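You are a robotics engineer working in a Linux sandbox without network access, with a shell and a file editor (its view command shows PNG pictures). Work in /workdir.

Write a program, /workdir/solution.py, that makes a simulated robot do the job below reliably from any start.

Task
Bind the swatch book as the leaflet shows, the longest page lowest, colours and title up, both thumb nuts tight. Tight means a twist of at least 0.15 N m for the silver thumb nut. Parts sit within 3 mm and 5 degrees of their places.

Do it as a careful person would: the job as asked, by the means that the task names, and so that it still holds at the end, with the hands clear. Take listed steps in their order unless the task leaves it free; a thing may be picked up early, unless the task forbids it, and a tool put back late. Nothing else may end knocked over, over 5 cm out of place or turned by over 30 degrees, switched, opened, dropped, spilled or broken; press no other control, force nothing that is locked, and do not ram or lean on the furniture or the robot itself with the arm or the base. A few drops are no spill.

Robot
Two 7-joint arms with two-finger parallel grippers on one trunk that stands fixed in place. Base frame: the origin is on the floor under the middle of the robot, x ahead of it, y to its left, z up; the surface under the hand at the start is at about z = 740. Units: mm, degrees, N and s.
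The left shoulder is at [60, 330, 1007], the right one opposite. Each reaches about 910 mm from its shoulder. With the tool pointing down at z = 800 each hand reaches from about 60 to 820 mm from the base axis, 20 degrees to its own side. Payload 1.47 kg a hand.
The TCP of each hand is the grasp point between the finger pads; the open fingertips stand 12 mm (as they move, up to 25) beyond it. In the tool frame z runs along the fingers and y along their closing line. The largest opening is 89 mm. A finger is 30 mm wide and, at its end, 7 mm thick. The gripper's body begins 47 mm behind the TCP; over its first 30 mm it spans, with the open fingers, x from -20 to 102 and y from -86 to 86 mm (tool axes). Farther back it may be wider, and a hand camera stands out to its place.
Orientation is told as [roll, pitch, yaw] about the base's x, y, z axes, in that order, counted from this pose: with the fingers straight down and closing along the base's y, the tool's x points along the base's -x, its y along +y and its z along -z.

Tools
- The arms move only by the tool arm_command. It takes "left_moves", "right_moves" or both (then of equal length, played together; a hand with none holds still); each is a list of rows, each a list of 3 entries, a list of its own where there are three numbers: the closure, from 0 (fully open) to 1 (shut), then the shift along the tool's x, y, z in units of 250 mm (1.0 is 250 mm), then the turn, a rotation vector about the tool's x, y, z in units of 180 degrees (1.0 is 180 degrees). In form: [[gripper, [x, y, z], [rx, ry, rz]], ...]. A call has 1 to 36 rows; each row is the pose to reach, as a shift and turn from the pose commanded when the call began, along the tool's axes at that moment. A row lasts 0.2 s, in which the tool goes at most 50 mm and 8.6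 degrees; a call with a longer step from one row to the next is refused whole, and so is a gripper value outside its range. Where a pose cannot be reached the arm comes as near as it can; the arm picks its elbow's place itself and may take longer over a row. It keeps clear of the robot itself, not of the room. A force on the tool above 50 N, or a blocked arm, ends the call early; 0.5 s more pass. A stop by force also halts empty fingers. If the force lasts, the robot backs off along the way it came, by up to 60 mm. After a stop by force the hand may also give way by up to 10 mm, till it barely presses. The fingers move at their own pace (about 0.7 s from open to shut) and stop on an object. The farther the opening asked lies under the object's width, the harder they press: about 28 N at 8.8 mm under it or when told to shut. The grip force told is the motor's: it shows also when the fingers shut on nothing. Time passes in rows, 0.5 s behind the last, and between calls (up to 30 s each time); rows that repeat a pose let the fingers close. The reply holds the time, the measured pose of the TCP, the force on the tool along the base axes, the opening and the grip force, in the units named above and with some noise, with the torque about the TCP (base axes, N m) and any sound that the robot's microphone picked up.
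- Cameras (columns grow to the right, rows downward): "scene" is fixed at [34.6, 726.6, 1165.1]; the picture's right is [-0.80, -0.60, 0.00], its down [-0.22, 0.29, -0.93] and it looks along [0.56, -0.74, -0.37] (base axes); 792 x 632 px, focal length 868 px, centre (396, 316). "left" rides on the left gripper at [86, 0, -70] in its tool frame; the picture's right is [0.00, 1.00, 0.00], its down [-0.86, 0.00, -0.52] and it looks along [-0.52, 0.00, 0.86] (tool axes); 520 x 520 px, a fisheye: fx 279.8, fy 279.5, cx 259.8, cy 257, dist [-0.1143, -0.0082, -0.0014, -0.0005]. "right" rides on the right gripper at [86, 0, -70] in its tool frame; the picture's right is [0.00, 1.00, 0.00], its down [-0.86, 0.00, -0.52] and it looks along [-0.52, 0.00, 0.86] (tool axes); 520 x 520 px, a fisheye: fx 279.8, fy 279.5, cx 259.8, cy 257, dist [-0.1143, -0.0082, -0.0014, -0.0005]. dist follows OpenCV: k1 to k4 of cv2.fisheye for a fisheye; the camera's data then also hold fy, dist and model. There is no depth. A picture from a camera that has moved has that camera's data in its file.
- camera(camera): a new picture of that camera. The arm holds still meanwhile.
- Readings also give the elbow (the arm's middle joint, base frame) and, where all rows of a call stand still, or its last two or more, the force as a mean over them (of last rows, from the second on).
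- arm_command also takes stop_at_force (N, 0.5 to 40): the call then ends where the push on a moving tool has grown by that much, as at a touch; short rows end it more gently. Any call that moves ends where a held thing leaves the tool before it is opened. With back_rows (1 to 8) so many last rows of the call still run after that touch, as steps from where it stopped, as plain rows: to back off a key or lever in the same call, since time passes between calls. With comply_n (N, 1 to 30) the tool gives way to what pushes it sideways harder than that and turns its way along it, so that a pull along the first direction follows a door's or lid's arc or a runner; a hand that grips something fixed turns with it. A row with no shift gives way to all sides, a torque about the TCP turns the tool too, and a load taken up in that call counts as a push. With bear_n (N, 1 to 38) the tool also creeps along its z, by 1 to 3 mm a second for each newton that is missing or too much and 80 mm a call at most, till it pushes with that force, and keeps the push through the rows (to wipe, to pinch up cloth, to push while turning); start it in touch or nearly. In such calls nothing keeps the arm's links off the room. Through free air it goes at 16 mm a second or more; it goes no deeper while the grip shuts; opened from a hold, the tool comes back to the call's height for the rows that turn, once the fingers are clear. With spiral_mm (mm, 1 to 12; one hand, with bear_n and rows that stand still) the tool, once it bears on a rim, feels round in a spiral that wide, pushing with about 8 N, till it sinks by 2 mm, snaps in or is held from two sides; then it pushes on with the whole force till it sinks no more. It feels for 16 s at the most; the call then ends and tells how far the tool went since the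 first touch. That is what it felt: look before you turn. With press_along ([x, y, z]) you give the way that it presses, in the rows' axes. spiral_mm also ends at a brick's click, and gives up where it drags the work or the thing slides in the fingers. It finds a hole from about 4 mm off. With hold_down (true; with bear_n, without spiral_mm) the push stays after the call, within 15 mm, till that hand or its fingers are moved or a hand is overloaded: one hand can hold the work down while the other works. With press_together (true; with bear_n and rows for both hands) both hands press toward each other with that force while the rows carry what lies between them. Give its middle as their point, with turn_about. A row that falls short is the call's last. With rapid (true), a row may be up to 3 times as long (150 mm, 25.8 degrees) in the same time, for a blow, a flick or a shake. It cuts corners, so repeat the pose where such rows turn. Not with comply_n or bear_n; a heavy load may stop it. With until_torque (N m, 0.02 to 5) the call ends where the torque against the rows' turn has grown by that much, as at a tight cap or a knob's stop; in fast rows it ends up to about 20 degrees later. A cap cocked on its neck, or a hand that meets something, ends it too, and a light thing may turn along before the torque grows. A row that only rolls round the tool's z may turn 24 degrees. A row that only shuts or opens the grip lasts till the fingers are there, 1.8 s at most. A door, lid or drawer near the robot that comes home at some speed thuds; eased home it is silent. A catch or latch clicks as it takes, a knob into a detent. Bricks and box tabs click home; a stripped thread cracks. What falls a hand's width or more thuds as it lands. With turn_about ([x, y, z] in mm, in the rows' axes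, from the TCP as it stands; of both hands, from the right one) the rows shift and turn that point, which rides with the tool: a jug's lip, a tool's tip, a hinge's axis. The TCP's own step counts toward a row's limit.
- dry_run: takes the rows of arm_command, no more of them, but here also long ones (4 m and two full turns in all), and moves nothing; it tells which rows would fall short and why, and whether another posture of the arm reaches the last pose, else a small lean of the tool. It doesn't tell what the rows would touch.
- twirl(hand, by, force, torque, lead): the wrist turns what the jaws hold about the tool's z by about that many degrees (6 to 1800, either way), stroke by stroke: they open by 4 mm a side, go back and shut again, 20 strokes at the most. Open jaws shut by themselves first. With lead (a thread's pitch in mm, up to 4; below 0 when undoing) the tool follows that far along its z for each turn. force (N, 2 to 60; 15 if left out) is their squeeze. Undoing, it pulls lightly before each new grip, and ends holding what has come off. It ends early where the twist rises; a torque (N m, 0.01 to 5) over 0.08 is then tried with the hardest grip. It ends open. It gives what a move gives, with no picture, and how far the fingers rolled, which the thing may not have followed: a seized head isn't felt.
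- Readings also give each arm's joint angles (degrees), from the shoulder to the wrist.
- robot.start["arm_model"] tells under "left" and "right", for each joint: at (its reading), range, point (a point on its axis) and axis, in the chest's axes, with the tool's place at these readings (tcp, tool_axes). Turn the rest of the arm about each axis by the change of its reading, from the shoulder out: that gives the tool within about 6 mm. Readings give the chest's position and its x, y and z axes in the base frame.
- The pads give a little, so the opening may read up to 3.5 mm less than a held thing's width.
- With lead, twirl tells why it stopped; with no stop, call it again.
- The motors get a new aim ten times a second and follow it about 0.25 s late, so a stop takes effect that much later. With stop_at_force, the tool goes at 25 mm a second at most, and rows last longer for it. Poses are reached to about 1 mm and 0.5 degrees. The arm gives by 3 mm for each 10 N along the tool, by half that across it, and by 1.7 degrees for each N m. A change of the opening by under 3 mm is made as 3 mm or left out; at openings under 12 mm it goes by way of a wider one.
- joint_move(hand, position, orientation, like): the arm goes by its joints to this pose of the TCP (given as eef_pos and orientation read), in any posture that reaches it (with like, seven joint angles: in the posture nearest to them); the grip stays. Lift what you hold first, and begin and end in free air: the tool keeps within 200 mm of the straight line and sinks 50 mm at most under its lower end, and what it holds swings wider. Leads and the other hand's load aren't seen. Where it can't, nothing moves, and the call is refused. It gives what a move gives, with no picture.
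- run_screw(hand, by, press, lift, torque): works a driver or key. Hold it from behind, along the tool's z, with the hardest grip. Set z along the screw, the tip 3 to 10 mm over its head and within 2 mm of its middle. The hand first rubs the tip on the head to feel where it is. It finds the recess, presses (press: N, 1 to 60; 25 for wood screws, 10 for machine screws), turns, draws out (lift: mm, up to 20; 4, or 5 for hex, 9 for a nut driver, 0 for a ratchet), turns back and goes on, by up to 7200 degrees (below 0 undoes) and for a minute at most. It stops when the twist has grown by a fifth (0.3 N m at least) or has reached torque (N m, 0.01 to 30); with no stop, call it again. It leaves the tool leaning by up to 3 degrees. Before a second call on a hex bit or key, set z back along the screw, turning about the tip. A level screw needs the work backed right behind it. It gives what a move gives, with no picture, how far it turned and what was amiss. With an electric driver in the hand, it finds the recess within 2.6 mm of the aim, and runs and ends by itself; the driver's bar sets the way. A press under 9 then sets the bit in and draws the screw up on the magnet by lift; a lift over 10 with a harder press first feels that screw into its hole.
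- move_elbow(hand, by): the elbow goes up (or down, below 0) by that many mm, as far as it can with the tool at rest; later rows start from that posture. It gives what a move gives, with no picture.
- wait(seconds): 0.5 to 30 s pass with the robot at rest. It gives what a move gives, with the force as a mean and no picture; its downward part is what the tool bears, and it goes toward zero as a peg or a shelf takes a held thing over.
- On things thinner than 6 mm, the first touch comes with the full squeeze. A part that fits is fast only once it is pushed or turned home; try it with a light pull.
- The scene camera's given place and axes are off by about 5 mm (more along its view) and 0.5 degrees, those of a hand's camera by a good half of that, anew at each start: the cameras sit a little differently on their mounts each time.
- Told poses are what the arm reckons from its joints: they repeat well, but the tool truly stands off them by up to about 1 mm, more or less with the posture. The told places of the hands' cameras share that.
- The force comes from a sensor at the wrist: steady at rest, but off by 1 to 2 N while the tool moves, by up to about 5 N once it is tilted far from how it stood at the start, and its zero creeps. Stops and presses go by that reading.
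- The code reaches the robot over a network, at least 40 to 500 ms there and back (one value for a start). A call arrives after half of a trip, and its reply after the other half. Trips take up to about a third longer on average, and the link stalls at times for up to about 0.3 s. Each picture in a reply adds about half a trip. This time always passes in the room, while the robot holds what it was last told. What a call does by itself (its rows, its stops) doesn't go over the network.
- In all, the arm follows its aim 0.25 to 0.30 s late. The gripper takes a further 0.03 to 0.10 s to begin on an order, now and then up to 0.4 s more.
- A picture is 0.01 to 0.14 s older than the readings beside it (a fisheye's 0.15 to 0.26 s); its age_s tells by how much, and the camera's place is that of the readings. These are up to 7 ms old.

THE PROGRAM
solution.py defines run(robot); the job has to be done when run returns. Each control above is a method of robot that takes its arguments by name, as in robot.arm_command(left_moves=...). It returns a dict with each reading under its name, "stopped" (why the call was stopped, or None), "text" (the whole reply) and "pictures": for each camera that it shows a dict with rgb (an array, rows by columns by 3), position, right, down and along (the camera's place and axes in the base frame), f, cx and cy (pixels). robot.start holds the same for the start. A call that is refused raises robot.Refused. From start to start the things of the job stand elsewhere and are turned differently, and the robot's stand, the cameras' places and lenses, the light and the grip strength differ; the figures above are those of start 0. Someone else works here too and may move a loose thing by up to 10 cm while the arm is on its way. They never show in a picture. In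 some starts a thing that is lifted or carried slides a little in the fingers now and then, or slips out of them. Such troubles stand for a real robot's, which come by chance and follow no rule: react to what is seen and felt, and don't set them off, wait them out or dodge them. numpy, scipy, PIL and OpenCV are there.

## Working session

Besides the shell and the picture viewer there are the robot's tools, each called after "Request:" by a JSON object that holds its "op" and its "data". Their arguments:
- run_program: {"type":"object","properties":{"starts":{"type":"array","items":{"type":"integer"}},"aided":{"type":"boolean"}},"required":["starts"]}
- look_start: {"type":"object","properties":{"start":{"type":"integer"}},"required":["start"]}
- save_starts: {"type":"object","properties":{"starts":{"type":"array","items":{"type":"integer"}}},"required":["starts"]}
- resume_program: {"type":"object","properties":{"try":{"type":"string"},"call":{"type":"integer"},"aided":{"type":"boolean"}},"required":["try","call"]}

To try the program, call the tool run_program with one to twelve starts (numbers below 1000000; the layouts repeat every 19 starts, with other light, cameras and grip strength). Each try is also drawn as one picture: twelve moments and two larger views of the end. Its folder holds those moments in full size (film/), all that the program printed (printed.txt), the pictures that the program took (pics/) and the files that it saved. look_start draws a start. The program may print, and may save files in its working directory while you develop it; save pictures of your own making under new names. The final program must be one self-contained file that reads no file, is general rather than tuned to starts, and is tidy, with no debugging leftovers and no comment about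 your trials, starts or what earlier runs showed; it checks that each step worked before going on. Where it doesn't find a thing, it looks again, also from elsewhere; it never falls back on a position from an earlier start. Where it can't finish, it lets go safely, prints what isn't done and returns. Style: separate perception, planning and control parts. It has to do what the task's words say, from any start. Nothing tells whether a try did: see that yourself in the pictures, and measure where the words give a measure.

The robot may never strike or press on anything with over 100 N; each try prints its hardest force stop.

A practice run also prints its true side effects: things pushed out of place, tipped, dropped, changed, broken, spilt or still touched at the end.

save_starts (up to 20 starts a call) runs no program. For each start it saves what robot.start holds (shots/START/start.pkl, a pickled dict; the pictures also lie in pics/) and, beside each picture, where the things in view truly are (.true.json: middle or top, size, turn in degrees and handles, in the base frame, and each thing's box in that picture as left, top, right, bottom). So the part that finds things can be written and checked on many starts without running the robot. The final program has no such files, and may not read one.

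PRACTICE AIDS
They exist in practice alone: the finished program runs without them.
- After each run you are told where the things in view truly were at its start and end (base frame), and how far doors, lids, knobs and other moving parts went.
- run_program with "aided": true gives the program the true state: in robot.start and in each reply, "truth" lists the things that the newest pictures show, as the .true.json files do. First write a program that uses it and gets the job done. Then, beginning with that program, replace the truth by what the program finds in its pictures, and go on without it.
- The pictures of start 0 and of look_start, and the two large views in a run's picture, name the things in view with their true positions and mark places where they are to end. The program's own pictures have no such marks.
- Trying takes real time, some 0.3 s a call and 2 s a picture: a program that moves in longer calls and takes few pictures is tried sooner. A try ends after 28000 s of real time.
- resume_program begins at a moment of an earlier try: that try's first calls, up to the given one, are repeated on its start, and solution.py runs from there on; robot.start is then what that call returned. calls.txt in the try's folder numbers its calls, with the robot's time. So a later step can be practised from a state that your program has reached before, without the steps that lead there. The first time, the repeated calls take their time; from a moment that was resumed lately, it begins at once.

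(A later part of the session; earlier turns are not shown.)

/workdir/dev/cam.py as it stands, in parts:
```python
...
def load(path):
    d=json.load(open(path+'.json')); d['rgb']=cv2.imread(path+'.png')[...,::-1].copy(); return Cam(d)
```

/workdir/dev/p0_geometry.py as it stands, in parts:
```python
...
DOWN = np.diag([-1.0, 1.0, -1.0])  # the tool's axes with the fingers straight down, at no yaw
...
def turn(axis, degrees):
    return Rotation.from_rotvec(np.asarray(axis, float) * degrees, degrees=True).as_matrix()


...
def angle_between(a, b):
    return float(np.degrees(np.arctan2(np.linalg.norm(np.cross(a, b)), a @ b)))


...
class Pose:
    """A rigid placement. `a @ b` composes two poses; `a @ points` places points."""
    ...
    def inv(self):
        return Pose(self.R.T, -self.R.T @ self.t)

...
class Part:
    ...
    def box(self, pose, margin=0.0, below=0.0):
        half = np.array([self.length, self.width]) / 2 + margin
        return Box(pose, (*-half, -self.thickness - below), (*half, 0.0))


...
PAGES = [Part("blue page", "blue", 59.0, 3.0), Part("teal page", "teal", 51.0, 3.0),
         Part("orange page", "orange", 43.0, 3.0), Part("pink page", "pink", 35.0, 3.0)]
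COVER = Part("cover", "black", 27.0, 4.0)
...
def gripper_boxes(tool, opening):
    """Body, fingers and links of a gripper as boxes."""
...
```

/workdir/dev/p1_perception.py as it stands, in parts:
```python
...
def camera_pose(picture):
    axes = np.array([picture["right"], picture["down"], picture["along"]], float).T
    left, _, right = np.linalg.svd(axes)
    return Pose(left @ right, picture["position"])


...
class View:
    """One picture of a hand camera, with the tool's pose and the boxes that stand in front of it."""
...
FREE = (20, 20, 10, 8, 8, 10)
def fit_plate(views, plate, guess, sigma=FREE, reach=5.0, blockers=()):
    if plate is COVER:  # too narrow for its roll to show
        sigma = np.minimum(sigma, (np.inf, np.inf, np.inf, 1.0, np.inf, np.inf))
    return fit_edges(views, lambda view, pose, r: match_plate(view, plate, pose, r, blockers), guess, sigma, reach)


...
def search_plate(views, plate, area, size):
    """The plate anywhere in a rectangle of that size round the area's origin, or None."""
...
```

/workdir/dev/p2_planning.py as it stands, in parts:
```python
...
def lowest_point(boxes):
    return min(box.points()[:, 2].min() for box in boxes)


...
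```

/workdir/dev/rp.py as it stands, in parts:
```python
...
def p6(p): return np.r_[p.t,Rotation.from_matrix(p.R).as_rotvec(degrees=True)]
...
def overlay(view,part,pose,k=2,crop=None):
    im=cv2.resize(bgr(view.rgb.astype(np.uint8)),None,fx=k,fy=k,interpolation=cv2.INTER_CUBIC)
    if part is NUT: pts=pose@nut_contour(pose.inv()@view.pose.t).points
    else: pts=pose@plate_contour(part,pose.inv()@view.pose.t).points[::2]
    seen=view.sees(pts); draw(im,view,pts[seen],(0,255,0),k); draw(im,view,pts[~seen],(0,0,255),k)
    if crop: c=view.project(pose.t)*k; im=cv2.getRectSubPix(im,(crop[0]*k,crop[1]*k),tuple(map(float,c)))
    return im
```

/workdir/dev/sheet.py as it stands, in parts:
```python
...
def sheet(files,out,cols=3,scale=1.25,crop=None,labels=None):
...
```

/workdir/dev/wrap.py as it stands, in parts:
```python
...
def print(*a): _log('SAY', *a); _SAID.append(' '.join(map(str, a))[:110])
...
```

Request:
{"op": "run_program", "data": {"starts": [152,153,154,156,157,159,160,163,164,165,166,170]}}

```text
start 152: the program ran to its end; ended at 1244 s after 430 calls; force stops 0; side effects: none; picture: runs/024_start152/film.png
truly, at the start (base frame, mm): blue swatch page middle [612.0, 275.0, 760.0], turned -80.0 degrees; teal swatch page middle [512.0, -142.0, 760.0], turned -85.0 degrees; orange swatch page middle [601.0, -130.0, 760.0], turned -81.0 degrees; pink swatch page middle [523.0, 263.0, 760.0], turned -84.0 degrees; black book cover middle [680.0, -119.0, 761.0], turned -83.0 degrees; silver thumb nut middle [671.0, 306.0, 755.0], turned -129.0 degrees; silver thumb nut middle [395.0, 175.0, 748.0], turned 153.0 degrees; swatch book back middle [576.0, 68.0, 763.0], turned -82.0 degrees; grey project board middle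 [569.0, 67.0, 749.0], turned -82.0 degrees
truly, at the end (base frame, mm): blue swatch page middle [581.0, 68.0, 755.0], turned -83.0 degrees; teal swatch page middle [586.0, 69.0, 758.0], turned -83.0 degrees; orange swatch page middle [590.0, 68.0, 761.0], turned -83.0 degrees; pink swatch page middle [594.0, 69.0, 764.0], turned -83.0 degrees; black book cover middle [597.0, 70.0, 768.0], turned -83.0 degrees; silver thumb nut middle [603.0, 20.0, 777.0], turned 149.0 degrees; silver thumb nut middle [591.0, 119.0, 777.0], turned -28.0 degrees; black hand wheel middle [541.0, 837.0, 782.0], turned -93.0 degrees; beech feed block middle [425.0, 836.0, 765.0], turned -79.0 degrees
The swatch book is bound.

start 153: the program ran to its end; ended at 1046 s after 399 calls; force stops 0; side effects: none; picture: runs/024_start153/film.png
truly, at the start (base frame, mm): blue swatch page middle [646.0, 297.0, 760.0], turned -75.0 degrees; teal swatch page middle [582.0, -128.0, 760.0], turned -80.0 degrees; orange swatch page middle [670.0, -108.0, 760.0], turned -76.0 degrees; pink swatch page middle [558.0, 277.0, 760.0], turned -79.0 degrees; black book cover middle [748.0, -90.0, 761.0], turned -78.0 degrees; silver thumb nut middle [682.0, 185.0, 755.0], turned -13.0 degrees; silver thumb nut middle [518.0, 216.0, 755.0], turned -160.0 degrees; swatch book back middle [628.0, 88.0, 763.0], turned -77.0 degrees; grey project board middle [621.0, 86.0, 749.0], turned -77.0 degrees
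truly, at the end (base frame, mm): blue swatch page middle [634.0, 88.0, 755.0], turned -78.0 degrees; teal swatch page middle [638.0, 89.0, 758.0], turned -78.0 degrees; orange swatch page middle [642.0, 91.0, 761.0], turned -78.0 degrees; pink swatch page middle [646.0, 90.0, 764.0], turned -78.0 degrees; black book cover middle [649.0, 92.0, 768.0], turned -78.0 degrees; silver thumb nut middle [660.0, 43.0, 777.0], turned -131.0 degrees; silver thumb nut middle [640.0, 141.0, 777.0], turned 95.0 degrees
The swatch book is bound.

start 154: the program ran to its end; ended at 1100 s after 442 calls; force stops 0; side effects: none; picture: runs/024_start154/film.png
truly, at the start (base frame, mm): blue swatch page middle [707.0, 297.0, 760.0], turned -75.0 degrees; teal swatch page middle [644.0, -127.0, 760.0], turned -80.0 degrees; orange swatch page middle [732.0, -108.0, 760.0], turned -76.0 degrees; pink swatch page middle [619.0, 277.0, 760.0], turned -79.0 degrees; black book cover middle [810.0, -90.0, 761.0], turned -78.0 degrees; silver thumb nut middle [494.0, 328.0, 755.0], turned 67.0 degrees; silver thumb nut middle [556.0, 19.0, 755.0], turned -175.0 degrees; swatch book back middle [689.0, 88.0, 763.0], turned -77.0 degrees; grey project board middle [683.0, 87.0, 749.0], turned -77.0 degrees
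truly, at the end (base frame, mm): blue swatch page middle [693.0, 90.0, 755.0], turned -77.0 degrees; teal swatch page middle [697.0, 91.0, 758.0], turned -77.0 degrees; orange swatch page middle [701.0, 92.0, 761.0], turned -77.0 degrees; pink swatch page middle [705.0, 92.0, 764.0], turned -77.0 degrees; black book cover middle [709.0, 93.0, 768.0], turned -76.0 degrees; silver thumb nut middle [699.0, 142.0, 777.0], turned -95.0 degrees; silver thumb nut middle [721.0, 44.0, 777.0], turned -16.0 degrees; beech feed block middle [472.0, 840.0, 765.0], turned -74.0 degrees; black hand wheel middle [588.0, 850.0, 782.0], turned -88.0 degrees
The swatch book is bound.

start 156: the program ran to its end; ended at 984 s after 398 calls; force stops 0; side effects: none; picture: runs/024_start156/film.png
truly, at the start (base frame, mm): blue swatch page middle [631.0, 275.0, 760.0], turned -77.0 degrees; teal swatch page middle [552.0, -147.0, 760.0], turned -82.0 degrees; orange swatch page middle [640.0, -130.0, 760.0], turned -78.0 degrees; pink swatch page middle [542.0, 259.0, 760.0], turned -81.0 degrees; black book cover middle [719.0, -115.0, 761.0], turned -80.0 degrees; silver thumb nut middle [536.0, -12.0, 755.0], turned 40.0 degrees; silver thumb nut middle [726.0, 160.0, 755.0], turned -43.0 degrees; swatch book back middle [605.0, 67.0, 763.0], turned -79.0 degrees; grey project board middle [598.0, 66.0, 749.0], turned -79.0 degrees
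truly, at the end (base frame, mm): blue swatch page middle [610.0, 66.0, 755.0], turned -81.0 degrees; teal swatch page middle [615.0, 67.0, 758.0], turned -81.0 degrees; orange swatch page middle [618.0, 69.0, 761.0], turned -81.0 degrees; pink swatch page middle [622.0, 69.0, 764.0], turned -81.0 degrees; black book cover middle [626.0, 69.0, 768.0], turned -81.0 degrees; silver thumb nut middle [618.0, 119.0, 777.0], turned -95.0 degrees; silver thumb nut middle [634.0, 20.0, 777.0], turned -114.0 degrees
The swatch book is bound.

start 157: the program ran to its end; ended at 1078 s after 381 calls; force stops 0; side effects: none; picture: runs/024_start157/film.png
truly, at the start (base frame, mm): blue swatch page middle [579.0, 269.0, 760.0], turned -81.0 degrees; teal swatch page middle [477.0, -148.0, 760.0], turned -86.0 degrees; orange swatch page middle [566.0, -136.0, 760.0], turned -82.0 degrees; pink swatch page middle [490.0, 257.0, 760.0], turned -85.0 degrees; black book cover middle [645.0, -126.0, 761.0], turned -84.0 degrees; silver thumb nut middle [411.0, 135.0, 755.0], turned 150.0 degrees; silver thumb nut middle [366.0, 211.0, 755.0], turned 165.0 degrees; swatch book back middle [542.0, 62.0, 763.0], turned -83.0 degrees; grey project board middle [535.0, 61.0, 749.0], turned -83.0 degrees; swatch book leaflet middle [815.0, 12.0, 873.0], turned -80.0 degrees
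truly, at the end (base frame, mm): blue swatch page middle [546.0, 61.0, 755.0], turned -86.0 degrees; teal swatch page middle [550.0, 61.0, 758.0], turned -85.0 degrees; orange swatch page middle [554.0, 62.0, 761.0], turned -85.0 degrees; pink swatch page middle [558.0, 62.0, 764.0], turned -85.0 degrees; black book cover middle [562.0, 63.0, 768.0], turned -85.0 degrees; silver thumb nut middle [566.0, 12.0, 777.0], turned -70.0 degrees; silver thumb nut middle [558.0, 112.0, 777.0], turned 11.0 degrees; black hand wheel middle [511.0, 831.0, 782.0], turned -93.0 degrees; beech feed block middle [395.0, 831.0, 765.0], turned -80.0 degrees
The swatch book is bound.

start 159: the program ran to its end; ended at 1324 s after 503 calls; force stops 0; side effects: none; picture: runs/024_start159/film.png
truly, at the start (base frame, mm): blue swatch page middle [534.0, 173.0, 760.0], turned -92.0 degrees; teal swatch page middle [348.0, -214.0, 760.0], turned -97.0 degrees; orange swatch page middle [438.0, -221.0, 760.0], turned -93.0 degrees; pink swatch page middle [444.0, 180.0, 760.0], turned -96.0 degrees; black book cover middle [518.0, -227.0, 761.0], turned -95.0 degrees; silver thumb nut middle [310.0, 245.0, 750.0], turned 119.0 degrees; silver thumb nut middle [308.0, -29.0, 755.0], turned -154.0 degrees; swatch book back middle [455.0, -21.0, 763.0], turned -94.0 degrees; grey project board middle [448.0, -21.0, 749.0], turned -94.0 degrees; swatch book leaflet middle [732.0, -78.0, 873.0], turned -96.0 degrees
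truly, at the end (base frame, mm): blue swatch page middle [460.0, -23.0, 755.0], turned -97.0 degrees; teal swatch page middle [464.0, -24.0, 758.0], turned -97.0 degrees; orange swatch page middle [468.0, -24.0, 761.0], turned -97.0 degrees; pink swatch page middle [472.0, -24.0, 764.0], turned -96.0 degrees; black book cover middle [475.0, -24.0, 768.0], turned -97.0 degrees; silver thumb nut middle [483.0, 25.0, 777.0], turned -17.0 degrees; silver thumb nut middle [471.0, -75.0, 777.0], turned 1.0 degrees; black hand wheel middle [583.0, 737.0, 782.0], turned -105.0 degrees; beech feed block middle [469.0, 761.0, 765.0], turned -91.0 degrees; parts rest middle [590.0, 827.0, 751.0], turned -94.0 degrees; black bearing clamp middle [455.0, 842.0, 748.0], turned -91.0 degrees; white bed plate middle [613.0, 850.0, 765.0], turned -4.0 degrees; silver bearing block middle [459.0, 892.0, 759.0], turned -94.0 degrees
To tighten the left thumb nut: the thumb nut slipped out of the fingers
To tighten the left thumb nut: the fingers didn't shut on the thumb nut
The swatch book is bound.

start 160: the program ran to its end; ended at 1082 s after 399 calls; force stops 0; side effects: none; picture: runs/024_start160/film.png
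truly, at the start (base frame, mm): blue swatch page middle [608.0, 319.0, 760.0], turned -74.0 degrees; teal swatch page middle [555.0, -107.0, 760.0], turned -79.0 degrees; orange swatch page middle [643.0, -85.0, 760.0], turned -75.0 degrees; pink swatch page middle [521.0, 297.0, 760.0], turned -78.0 degrees; black book cover middle [720.0, -65.0, 761.0], turned -77.0 degrees; silver thumb nut middle [690.0, 275.0, 755.0], turned 10.0 degrees; silver thumb nut middle [712.0, 144.0, 755.0], turned 91.0 degrees; swatch book back middle [595.0, 109.0, 763.0], turned -76.0 degrees; grey project board middle [589.0, 108.0, 749.0], turned -76.0 degrees
truly, at the end (base frame, mm): blue swatch page middle [601.0, 109.0, 755.0], turned -78.0 degrees; teal swatch page middle [605.0, 110.0, 758.0], turned -77.0 degrees; orange swatch page middle [609.0, 111.0, 761.0], turned -77.0 degrees; pink swatch page middle [613.0, 112.0, 764.0], turned -77.0 degrees; black book cover middle [616.0, 113.0, 768.0], turned -77.0 degrees; silver thumb nut middle [606.0, 162.0, 777.0], turned -81.0 degrees; silver thumb nut middle [628.0, 64.0, 777.0], turned 2.0 degrees
The swatch book is bound.

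start 163: the program ran to its end; ended at 968 s after 396 calls; force stops 0; side effects: none; picture: runs/024_start163/film.png
truly, at the start (base frame, mm): blue swatch page middle [716.0, 106.0, 760.0], turned -98.0 degrees; teal swatch page middle [496.0, -262.0, 760.0], turned -103.0 degrees; orange swatch page middle [584.0, -277.0, 760.0], turned -99.0 degrees; pink swatch page middle [628.0, 121.0, 760.0], turned -102.0 degrees; black book cover middle [663.0, -291.0, 761.0], turned -101.0 degrees; silver thumb nut middle [509.0, 9.0, 755.0], turned -111.0 degrees; silver thumb nut middle [756.0, -12.0, 755.0], turned 108.0 degrees; swatch book back middle [620.0, -81.0, 763.0], turned -100.0 degrees; grey project board middle [613.0, -79.0, 749.0], turned -100.0 degrees
truly, at the end (base frame, mm): blue swatch page middle [625.0, -81.0, 755.0], turned -101.0 degrees; teal swatch page middle [629.0, -82.0, 758.0], turned -101.0 degrees; orange swatch page middle [633.0, -83.0, 761.0], turned -101.0 degrees; pink swatch page middle [637.0, -83.0, 764.0], turned -101.0 degrees; black book cover middle [641.0, -84.0, 768.0], turned -101.0 degrees; silver thumb nut middle [651.0, -36.0, 777.0], turned 101.0 degrees
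The swatch book is bound.

start 164: the program ran to its end; ended at 1131 s after 509 calls; force stops 0; side effects: none; picture: runs/024_start164/film.png
truly, at the start (base frame, mm): blue swatch page middle [582.0, 337.0, 760.0], turned -77.0 degrees; teal swatch page middle [507.0, -85.0, 760.0], turned -82.0 degrees; orange swatch page middle [595.0, -68.0, 760.0], turned -78.0 degrees; pink swatch page middle [494.0, 320.0, 760.0], turned -81.0 degrees; black book cover middle [673.0, -52.0, 761.0], turned -80.0 degrees; silver thumb nut middle [395.0, 110.0, 751.0], turned 129.0 degrees; silver thumb nut middle [644.0, 367.0, 755.0], turned 20.0 degrees; swatch book back middle [558.0, 129.0, 763.0], turned -79.0 degrees; grey project board middle [552.0, 128.0, 749.0], turned -79.0 degrees
truly, at the end (base frame, mm): blue swatch page middle [532.0, 156.0, 755.0], turned -88.0 degrees; teal swatch page middle [536.0, 156.0, 758.0], turned -88.0 degrees; orange swatch page middle [540.0, 157.0, 761.0], turned -88.0 degrees; pink swatch page middle [543.0, 157.0, 764.0], turned -88.0 degrees; black book cover middle [547.0, 157.0, 768.0], turned -88.0 degrees; silver thumb nut middle [546.0, 206.0, 777.0], turned 157.0 degrees; silver thumb nut middle [550.0, 106.0, 777.0], turned -52.0 degrees; swatch book back middle [528.0, 155.0, 763.0], turned -88.0 degrees; black hand wheel middle [478.0, 894.0, 782.0], turned -89.0 degrees; grey project board middle [552.0, 128.0, 749.0], turned -79.0 degrees; cream t-shirt middle [771.0, -786.0, 770.0], its own corners (two of the hem, then the upper outer ends) [[722.0, -813.0, 741.0], [722.0, -749.0, 741.0], [735.0, -696.0, 741.0], [818.0, -795.0, 741.0]], the middle of its top edge [750.0, -738.0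, 773.0], 22% lying open; beech feed block middle [362.0, 886.0, 765.0], turned -76.0 degrees
To thread the cover: the cover can't be made out in the fingers
To thread the cover: the book isn't where it was
The swatch book is bound.

start 165: the program ran to its end; ended at 907 s after 361 calls; force stops 0; side effects: none; picture: runs/024_start165/film.png
truly, at the start (base frame, mm): blue swatch page middle [546.0, 191.0, 760.0], turned -88.0 degrees; teal swatch page middle [393.0, -210.0, 760.0], turned -93.0 degrees; orange swatch page middle [483.0, -210.0, 760.0], turned -89.0 degrees; pink swatch page middle [456.0, 190.0, 760.0], turned -92.0 degrees; black book cover middle [563.0, -209.0, 761.0], turned -91.0 degrees; silver thumb nut middle [612.0, 5.0, 755.0], turned 158.0 degrees; silver thumb nut middle [373.0, -64.0, 755.0], turned 16.0 degrees; swatch book back middle [483.0, -10.0, 763.0], turned -90.0 degrees; grey project board middle [477.0, -10.0, 749.0], turned -90.0 degrees; swatch book leaflet middle [772.0, 59.0, 873.0], turned -90.0 degrees
truly, at the end (base frame, mm): blue swatch page middle [490.0, -7.0, 755.0], turned -92.0 degrees; teal swatch page middle [494.0, -7.0, 758.0], turned -92.0 degrees; orange swatch page middle [499.0, -7.0, 761.0], turned -92.0 degrees; pink swatch page middle [501.0, -7.0, 764.0], turned -92.0 degrees; black book cover middle [505.0, -7.0, 768.0], turned -92.0 degrees; silver thumb nut middle [505.0, -58.0, 777.0], turned -104.0 degrees; silver thumb nut middle [508.0, 42.0, 777.0], turned -118.0 degrees
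The swatch book is bound.

start 166: the program ran to its end; ended at 942 s after 379 calls; force stops 0; side effects: none; picture: runs/024_start166/film.png
truly, at the start (base frame, mm): blue swatch page middle [643.0, 167.0, 760.0], turned -90.0 degrees; teal swatch page middle [477.0, -229.0, 760.0], turned -95.0 degrees; orange swatch page middle [567.0, -231.0, 760.0], turned -91.0 degrees; pink swatch page middle [553.0, 170.0, 760.0], turned -94.0 degrees; black book cover middle [647.0, -233.0, 761.0], turned -93.0 degrees; silver thumb nut middle [435.0, 275.0, 755.0], turned 4.0 degrees; silver thumb nut middle [449.0, 108.0, 755.0], turned 25.0 degrees; swatch book back middle [574.0, -31.0, 763.0], turned -92.0 degrees; grey project board middle [568.0, -31.0, 749.0], turned -92.0 degrees
truly, at the end (base frame, mm): blue swatch page middle [581.0, -31.0, 755.0], turned -92.0 degrees; teal swatch page middle [585.0, -31.0, 758.0], turned -92.0 degrees; orange swatch page middle [589.0, -31.0, 761.0], turned -93.0 degrees; pink swatch page middle [593.0, -32.0, 764.0], turned -92.0 degrees; black book cover middle [597.0, -31.0, 768.0], turned -92.0 degrees; silver thumb nut middle [600.0, 18.0, 777.0], turned -168.0 degrees; silver thumb nut middle [594.0, -82.0, 777.0], turned 153.0 degrees
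The swatch book is bound.

start 170: the program ran to its end; ended at 1001 s after 387 calls; force stops 0; side effects: none; picture: runs/024_start170/film.png
truly, at the start (base frame, mm): blue swatch page middle [656.0, 170.0, 760.0], turned -88.0 degrees; teal swatch page middle [501.0, -230.0, 760.0], turned -93.0 degrees; orange swatch page middle [591.0, -230.0, 760.0], turned -89.0 degrees; pink swatch page middle [566.0, 170.0, 760.0], turned -92.0 degrees; black book cover middle [671.0, -230.0, 761.0], turned -91.0 degrees; silver thumb nut middle [511.0, 177.0, 755.0], turned -93.0 degrees; silver thumb nut middle [463.0, -99.0, 755.0], turned 30.0 degrees; swatch book back middle [592.0, -30.0, 763.0], turned -90.0 degrees; grey project board middle [586.0, -30.0, 749.0], turned -90.0 degrees; swatch book leaflet middle [857.0, -42.0, 873.0], turned -90.0 degrees
truly, at the end (base frame, mm): blue swatch page middle [597.0, -30.0, 755.0], turned -92.0 degrees; teal swatch page middle [602.0, -30.0, 758.0], turned -92.0 degrees; orange swatch page middle [606.0, -30.0, 761.0], turned -92.0 degrees; pink swatch page middle [609.0, -31.0, 764.0], turned -91.0 degrees; black book cover middle [613.0, -31.0, 768.0], turned -91.0 degrees; silver thumb nut middle [615.0, 19.0, 777.0], turned 102.0 degrees; silver thumb nut middle [612.0, -81.0, 777.0], turned 113.0 degrees
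To tighten the right thumb nut: the thumb nut slipped out of the fingers
The swatch book is bound.
```

View /workdir/runs/024_start163/film.png

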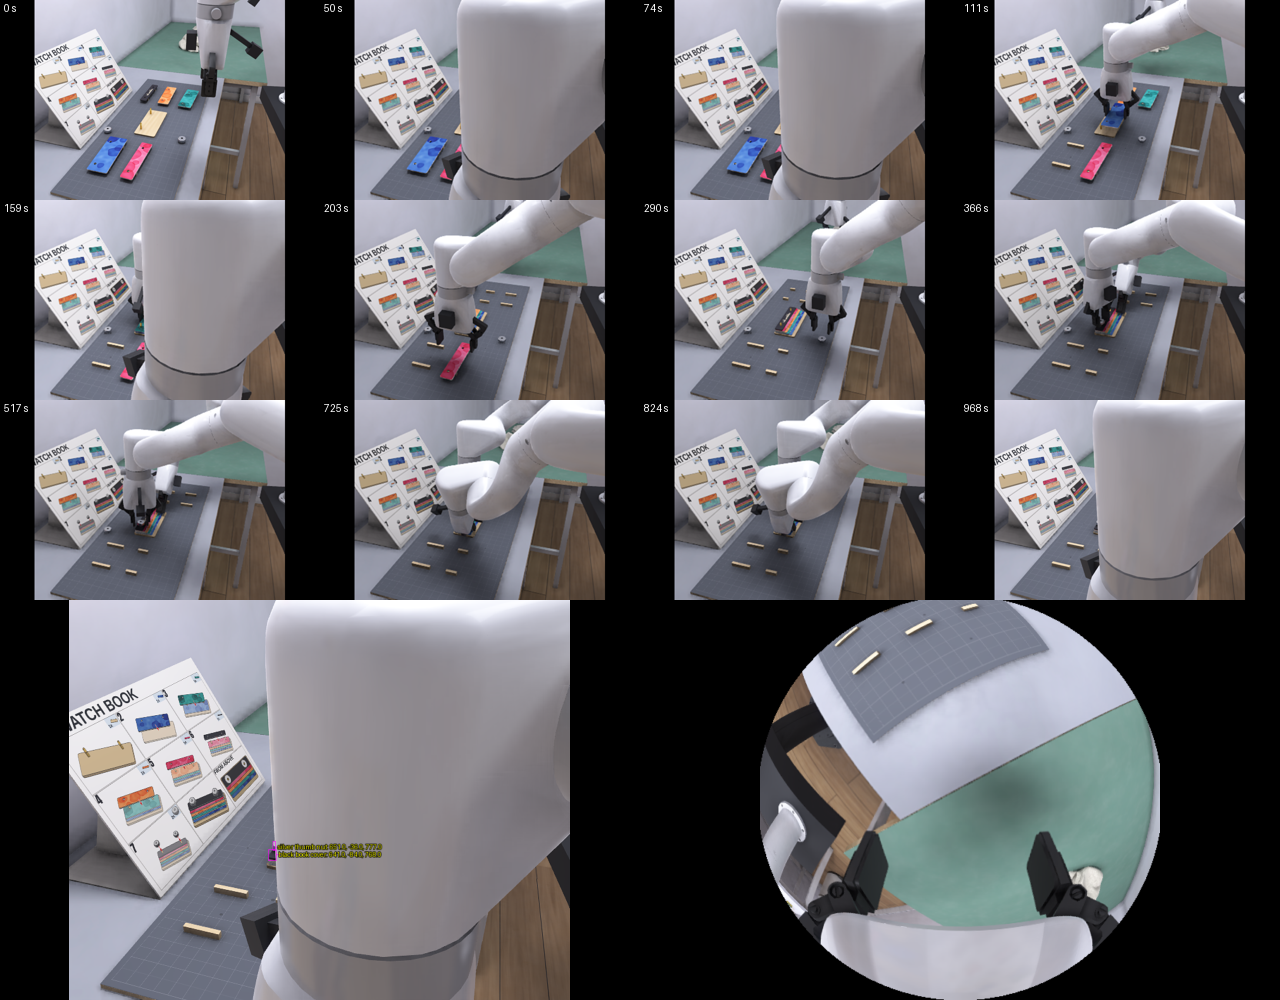

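View /workdir/runs/024_start164/film.png

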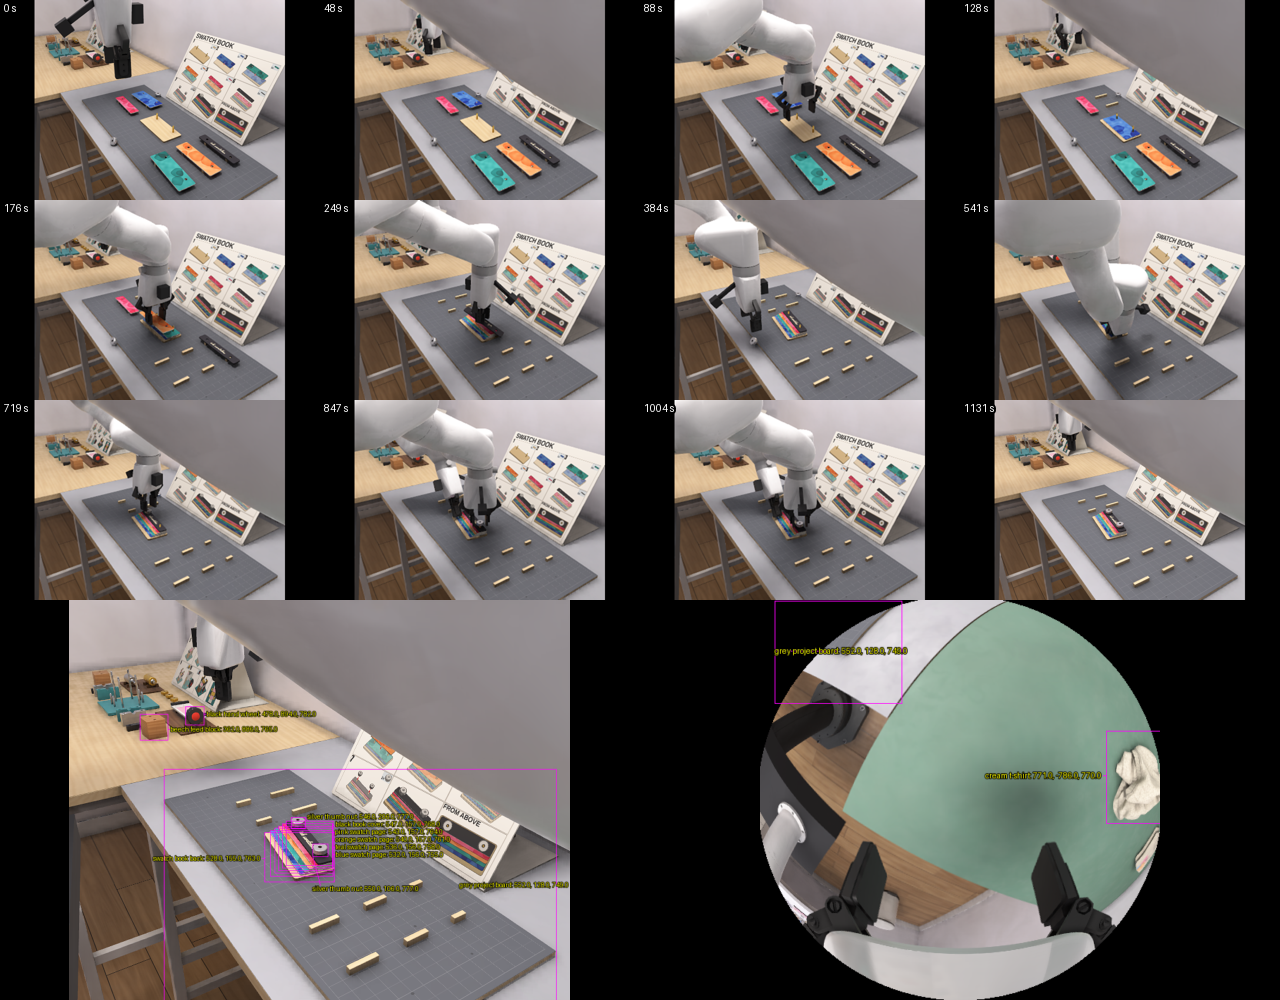

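```bash
cd /workdir/runs/024_start164; ls; ls pics | wc -l; ls pics | grep png | tr '\n' ' ' | head -c 2500; echo; head -c 1200 calls.txt; cat printed.txt
```

```text
calls.txt
film
film.png
pics
printed.txt
solution.py
154
000_left.png 000_right.png 000_scene.png 006_left.png 009_right.png 014_left.png 018_left.png 021_left.png 025_left.png 028_left.png 032_left.png 035_left.png 041_right.png 045_right.png 048_right.png 052_right.png 055_right.png 059_right.png 062_right.png 067_left.png 074_right.png 079_left.png 094_left.png 098_left.png 109_left.png 115_right.png 129_right.png 132_right.png 142_right.png 145_right.png 158_right.png 161_right.png 171_right.png 176_left.png 187_left.png 190_left.png 204_left.png 209_right.png 223_right.png 226_right.png 241_right.png 252_right.png 255_right.png 268_left.png 271_left.png 274_left.png 280_right.png 283_right.png 294_right.png 297_right.png 305_right.png 310_left.png 313_left.png 316_right.png 320_left.png 324_left.png 328_left.png 331_left.png 334_left.png 339_left.png 360_left.png 363_left.png 367_left.png 382_left.png 386_left.png 390_left.png 445_left.png 450_right.png 454_left.png 457_left.png 477_right.png 480_right.png 483_right.png 500_right.png 504_right.png 509_right.png 565_right.png 
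1 4.4 s joint_move
2 7.3 s joint_move
3 8.7 s arm_command
4 9.4 s arm_command
5 9.5 s camera
6 10.9 s arm_command
7 11.6 s arm_command
8 11.7 s camera
9 21.9 s arm_command
10 24.3 s arm_command
11 25.0 s arm_command
12 25.1 s camera
13 26.4 s arm_command
14 27.1 s arm_command
15 27.2 s camera
16 29.6 s arm_command
17 30.4 s arm_command
18 30.4 s camera
19 32.8 s arm_command
20 33.6 s arm_command
21 33.6 s camera
22 36.6 s arm_command
23 37.4 s arm_command
24 37.4 s camera
25 39.8 s arm_command
26 40.6 s arm_command
27 40.6 s camera
28 42.8 s arm_command
29 43.6 s arm_command
30 43.6 s camera
31 48.5 s arm_command
32 49.4 s arm_command
33 52.0 s arm_command
34 52.8 s arm_command
35 52.8 s camera
36 54.1 s arm_command
37 54.9 s arm_command
38 54.9 s camera
39 57.5 s arm_command
40 58.2 s arm_command
41 58.3 s camera
42 60.7 s arm_command
43 61.4 s arm_command
44 61.5 s camera
45 64.3 s arm_command
46 65.0 s arm_command
47 65.1 s camera
48 67.5 s arm_command
49 68.3 s arm_command
50 68.3 s camera
51 70.5 s arm_command
52 71.3 s arm_command
53 71.3 s camera
54 76.2 s arm_command
55 78.5 s arm_command
56 79.3 s arm_command
57 79.3 s camera
58 82.2 s arm_command
59 86.6 s arm_command
60 To thread the cover: the cover can't be made out in the fingers
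To thread the cover: the book isn't where it was
The swatch book is bound.
```

```bash
cd /workdir/dev; cat sheet.py; cat rp.py; ls ../runs/024_start163/pics | grep png | tail -3; sed -n 195,262p ../runs/024_start164/calls.txt | tr '\n' ';'
python - <<'E'
import cv2,numpy as np,glob
d='/workdir/runs/024_start164/pics/'
fs=[d+n+'.png' for n in ('209_right','223_right','226_right','241_right','252_right','255_right','268_left')]+[sorted(glob.glob('/workdir/runs/024_start163/pics/*.png'))[-1]]
ims=[cv2.imread(f) for f in fs]
cv2.imwrite('/workdir/v1.png',np.vstack([np.hstack(ims[:4]),np.hstack(ims[4:])]))
E
```

```text
import sys,cv2,numpy as np,os
def sheet(files,out,cols=3,scale=1.25,crop=None,labels=None):
    ims=[]
    for i,f in enumerate(files):
        im=cv2.imread(f) if isinstance(f,str) else f
        if crop: im=im[crop[1]:crop[3],crop[0]:crop[2]]
        im=cv2.resize(im,None,fx=scale,fy=scale,interpolation=cv2.INTER_CUBIC)
        lab=labels[i] if labels else (os.path.basename(f)[:-4] if isinstance(f,str) else str(i))
        cv2.putText(im,lab,(5,18),0,0.6,(0,255,0),2)
        ims.append(im)
    h=max(i.shape[0] for i in ims); w=max(i.shape[1] for i in ims)
    ims=[cv2.copyMakeBorder(i,0,h-i.shape[0],0,w-i.shape[1],0) for i in ims]
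    while len(ims)%cols: ims.append(np.zeros_like(ims[0]))
    cv2.imwrite(out,np.vstack([np.hstack(ims[i:i+cols]) for i in range(0,len(ims),cols)]))
if __name__=='__main__':
    sheet(sys.argv[4:],sys.argv[1],int(sys.argv[2]),float(sys.argv[3]))
import sys; sys.path.insert(0,'/workdir/dev')
exec(''.join(open(f'/workdir/dev/{f}.py').read() for f in ('p0_geometry','p1_perception','p2_planning','p3_control')))
from sheet import sheet
import pickle,time,re,glob
np.set_printoptions(precision=2,suppress=True,linewidth=170)
def bgr(x): return np.ascontiguousarray(x[...,::-1])
def p6(p): return np.r_[p.t,Rotation.from_matrix(p.R).as_rotvec(degrees=True)]
class Run:
    def __init__(s,name):
        s.dir=glob.glob(f'/workdir/runs/{name}*')[0]; s.pics=pickle.load(open(s.dir+'/pics.pkl','rb')); s.lines=open(s.dir+'/log.txt').read().split('\n')
        s.corr={'left':Pose(),'right':Pose()}; s.state={}; s.after={}; last={}; h=None; k=None
        for l in s.lines:
            m=re.match(r'#\d+ t\S+ ([lr]) .* pos (\[.*?\]) rpy (\[.*?\]) w (\S+)',l)
            if m: last[m[1]]=(Pose(Rotation.from_euler('xyz',eval(m[3]),degrees=True).as_matrix()@DOWN,eval(m[2])),float(m[4]))
            m=re.match(r'#\d+ PIC (\d+) (\w+)',l)
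            if m: h=m[2]; k=int(m[1]); s.state[k]=last.get(h[0]); s.after[k]=[]
            if l.startswith('   =') and k is not None: s.after[k].append(l)
            m=re.match(r'   = fit_camera_mount<\w+ (\[.*?\]) (\[.*?\])',l)
            if m: s.corr[h]=Pose(turn(np.array(eval(m[2])),1.0),eval(m[1]))
        s.gains={'left':np.ones(3,np.float32),'right':np.ones(3,np.float32)}
        if s.where('search_board'):
            s.board=s.pose(s.where('search_board')[0],'search_board'); s.gains={s.pics[k][1]:s.view(k).balance(s.board) for k in (0,1)}
    def view(s,k):
        n,h,who,p,T=s.pics[k]; return View(p,s.corr[h],s.gains[h],s.state[k][0],gripper_boxes(*s.state[k]))
    def where(s,text): return [k for k in s.after if any(text in l for l in s.after[k])]
    def pose(s,k,text):
        l=[l for l in s.after[k] if text in l][0]; m=re.search(r'(\[.*?\]) yaw (\S+)',l); return Pose(turn(Z,float(m[2])),eval(m[1]))
    def img(s,k): return bgr(s.pics[k][3]['rgb'])
def draw(im,view,pts,col=(0,255,0),k=1):
    for q in view.project(pts): cv2.circle(im,(int((q[0]+.5)*k*16-8),int((q[1]+.5)*k*16-8)),12,col,-1,16,4)
def overlay(view,part,pose,k=2,crop=None):
    im=cv2.resize(bgr(view.rgb.astype(np.uint8)),None,fx=k,fy=k,interpolation=cv2.INTER_CUBIC)
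    if part is NUT: pts=pose@nut_contour(pose.inv()@view.pose.t).points
    else: pts=pose@plate_contour(part,pose.inv()@view.pose.t).points[::2]
    seen=view.sees(pts); draw(im,view,pts[seen],(0,255,0),k); draw(im,view,pts[~seen],(0,0,255),k)
    if crop: c=view.project(pose.t)*k; im=cv2.getRectSubPix(im,(crop[0]*k,crop[1]*k),tuple(map(float,c)))
    return im
387_right.png
391_right.png
447_right.png
195 253.3 s arm_command;196 253.3 s camera;197 258.0 s arm_command;198 259.4 s arm_command;199 260.3 s arm_command;200 262.7 s arm_command;201 263.6 s arm_command;202 264.6 s arm_command;203 268.6 s arm_command;204 270.9 s joint_move;205 273.2 s joint_move;206 275.9 s arm_command;207 278.2 s arm_command;208 279.7 s arm_command;209 279.8 s camera;210 281.1 s arm_command;211 282.0 s arm_command;212 283.0 s arm_command;213 286.7 s arm_command;214 287.5 s arm_command;215 288.6 s arm_command;216 289.8 s arm_command;217 292.2 s arm_command;218 293.0 s arm_command;219 293.0 s camera;220 294.0 s arm_command;221 294.8 s arm_command;222 294.8 s camera;223 297.0 s arm_command;224 298.0 s arm_command;225 302.1 s arm_command;226 303.0 s arm_command;227 304.2 s arm_command;228 307.3 s arm_command;229 309.6 s joint_move;230 311.9 s joint_move;231 314.7 s arm_command;232 317.0 s arm_command;233 317.8 s arm_command;234 317.8 s camera;235 319.4 s arm_command;236 320.2 s arm_command;237 320.2 s camera;238 322.4 s arm_command;239 323.1 s arm_command;240 323.2 s camera;241 326.6 s arm_command;242 330.3 s arm_command;243 331.9 s arm_command;244 332.6 s arm_command;245 332.7 s camera;246 335.0 s arm_command;247 335.7 s arm_command;248 335.8 s camera;249 337.1 s arm_command;250 337.8 s arm_command;251 338.8 s arm_command;252 342.6 s arm_command;253 343.3 s arm_command;254 344.5 s arm_command;255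 345.8 s arm_command;256 348.2 s arm_command;257 349.0 s arm_command;258 349.0 s camera;259 350.0 s arm_command;260 350.8 s arm_command;261 350.8 s camera;262 351.9 s arm_command;
```

View /workdir/v1.png

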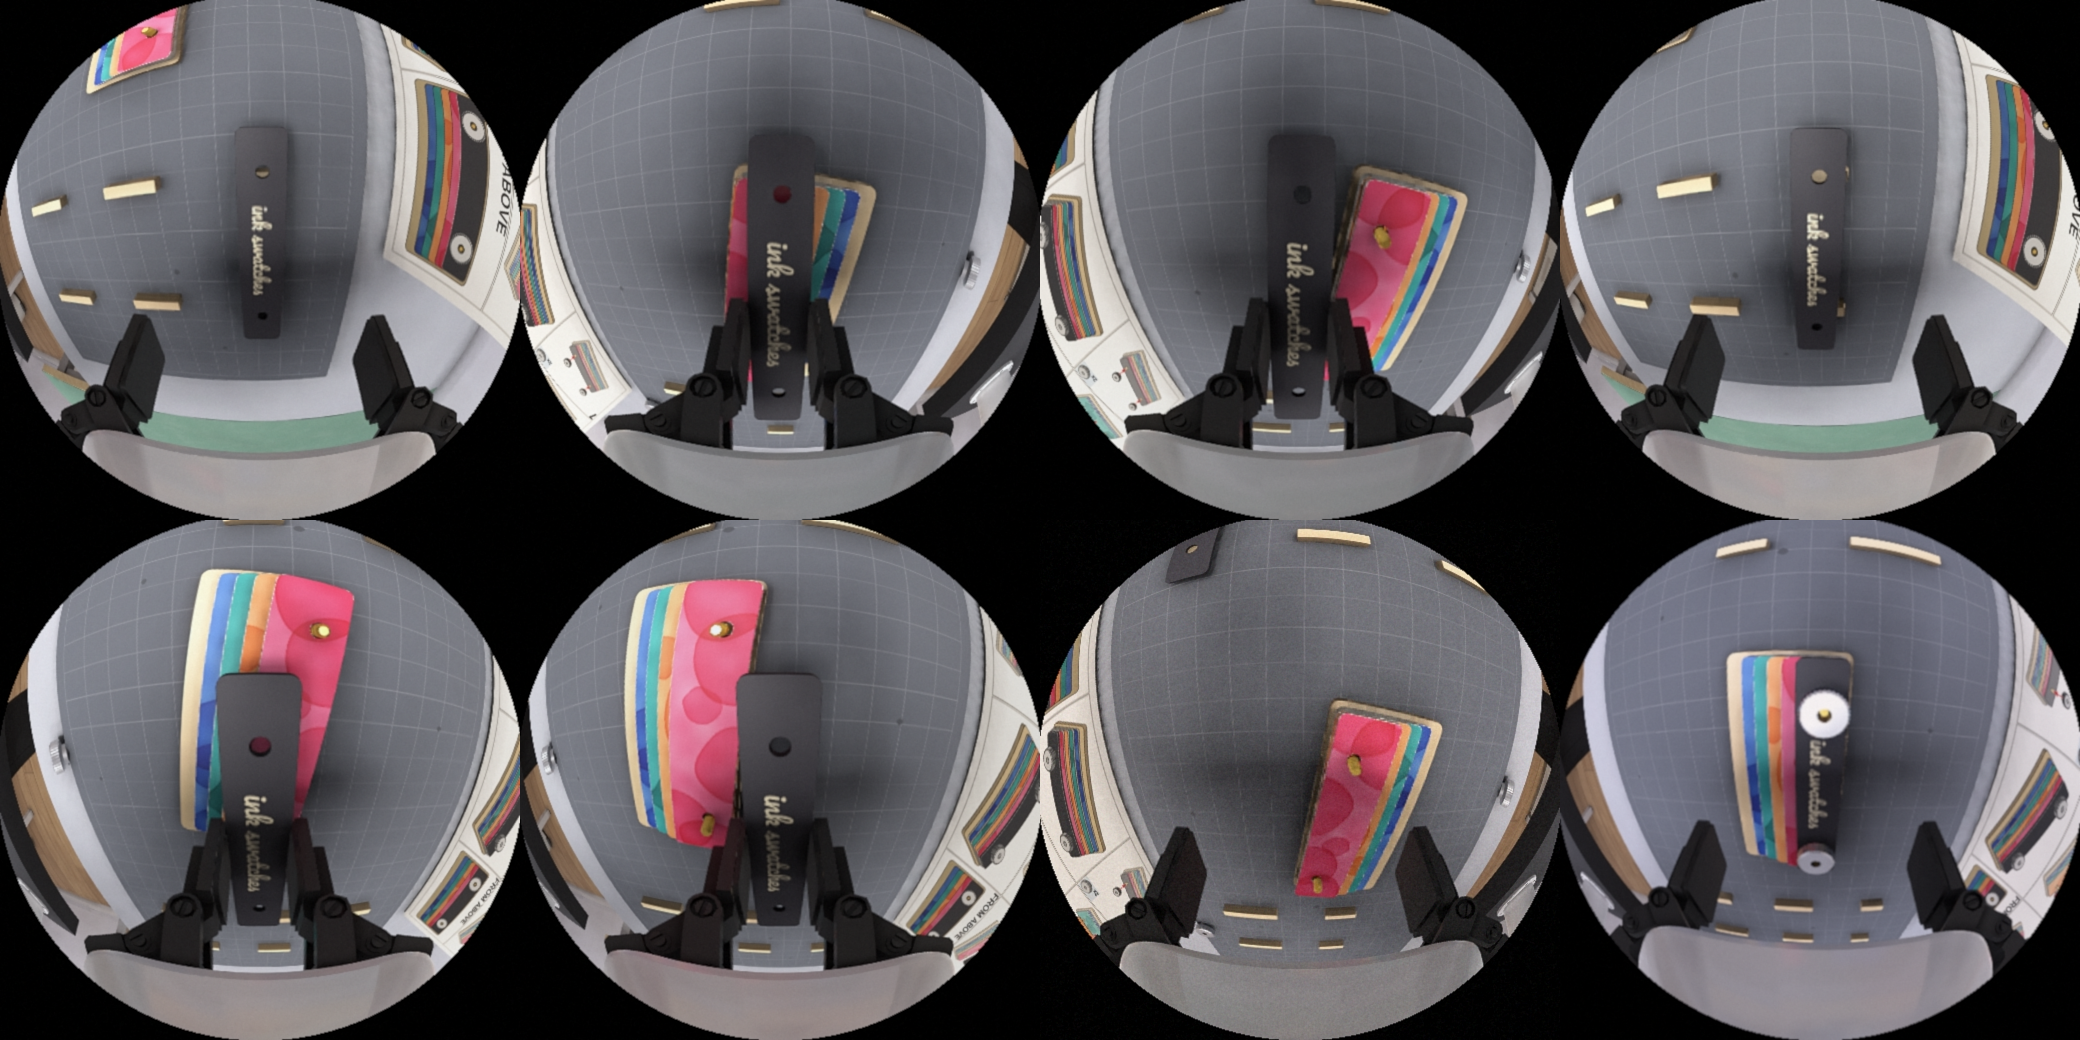

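```bash
cd /workdir/dev; cat ../runs/024_start164/pics/223_right.json | head -c 700; echo; cat > fin.py <<'E'
from rp import *
import json
st=pickle.load(open('/workdir/shots/0/start.pkl','rb'))
def _mount(h):
    tool=Pose(Rotation.from_euler('xyz',st[h+'_orientation'],degrees=True).as_matrix()@DOWN,st[h+'_eef_pos'])
    return tool.inv()@camera_pose(st['pictures'][h])
def fview(run,name,width=88.8):
    d=glob.glob(f'/workdir/runs/{run}*')[0]+'/pics/'+name
    p=json.load(open(d+'.json')); p['rgb']=cv2.imread(d+'.png')[...,::-1]
    tool=camera_pose(p)@_mount(name.split('_')[1]).inv()
    return View(p,Pose(),np.ones(3,np.float32),tool,gripper_boxes(tool,width))
E
cat > b.py <<'E'
from fin import *
v0=fview('024_start164','209_right'); print('tool',p6(v0.tool))
f=search_plate([v0],COVER,Pose(turn(Z,-80),(673,-52,763)),(200,200)); print(p6(f.pose),f.marks)
f=fit_plate([v0],PAGES[3],Pose(turn(Z,-79),(576,132,766))); print('pink before',p6(f.pose),f.outline,f.count)
ims=[]
for n in ('223_right','226_right','252_right','294_right'):
    v=fview('024_start164',n,27); best=None
    for yaw,pitch,z,x in product((0,180),(-20,-10,0,10,20,30),(16,24),(-15,0,15)):
        g=v.tool@Pose(DOWN@turn(Y,pitch)@turn(Z,yaw),(x,0,z))
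        f=fit_plate([v],COVER,g,FREE,8)
        if best is None or f.marks+f.outline>best.marks+best.outline: best=f
    h=v.tool.inv()@best.pose
    print(n,'tool',v.tool.t,'held',h.t,'cant',angle_between(h.R[:,2],-Z),best.marks,best.outline,'lowest',lowest_point([COVER.box(best.pose)]))
    ims.append(overlay(v,COVER,best.pose,1))
sheet(ims,'/workdir/v1.png',4,1)
E
python b.py
```

```text
{"position": [549.8, 50.9, 887.2], "right": [-0.9798, -0.1998, -0.0021], "down": [-0.1724, 0.8401, 0.5144], "along": [-0.1011, 0.5044, -0.8576], "f": 279.8, "cx": 259.8, "cy": 257.0, "fy": 279.5, "dist": [-0.1143, -0.0082, -0.0014, -0.0005], "model": "fisheye", "age_s": 0.244}
tool [ 672.08  -56.55  839.   -116.18 -137.44   -0.1 ]
[672.76 -54.29 768.3    0.63   0.44 -80.28] 1.0
pink before [574.39 129.12 771.42  -0.01  -1.25 -79.1 ] 1.0 31
223_right tool [532.94 134.75 815.75] held [ 3.66 -0.42 19.31] cant 17.245018011224087 1.0 0.9075171993838416 lowest 770.7069280813247
226_right tool [580.57 144.46 815.77] held [ 3.36 -0.41 19.44] cant 16.737318219463816 1.0 0.7760399855100192 lowest 770.734199696824
252_right tool [538.25 112.43 817.05] held [-3.56 -0.65 13.39] cant 0.2963051376236302 1.0 0.9727272727272728 lowest 799.510490130732
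294_right tool [505.45 141.89 817.  ] held [-3.41 -0.67 11.11] cant 0.5394342452862932 1.0 0.8432593135922043 lowest 801.3995107399636
```

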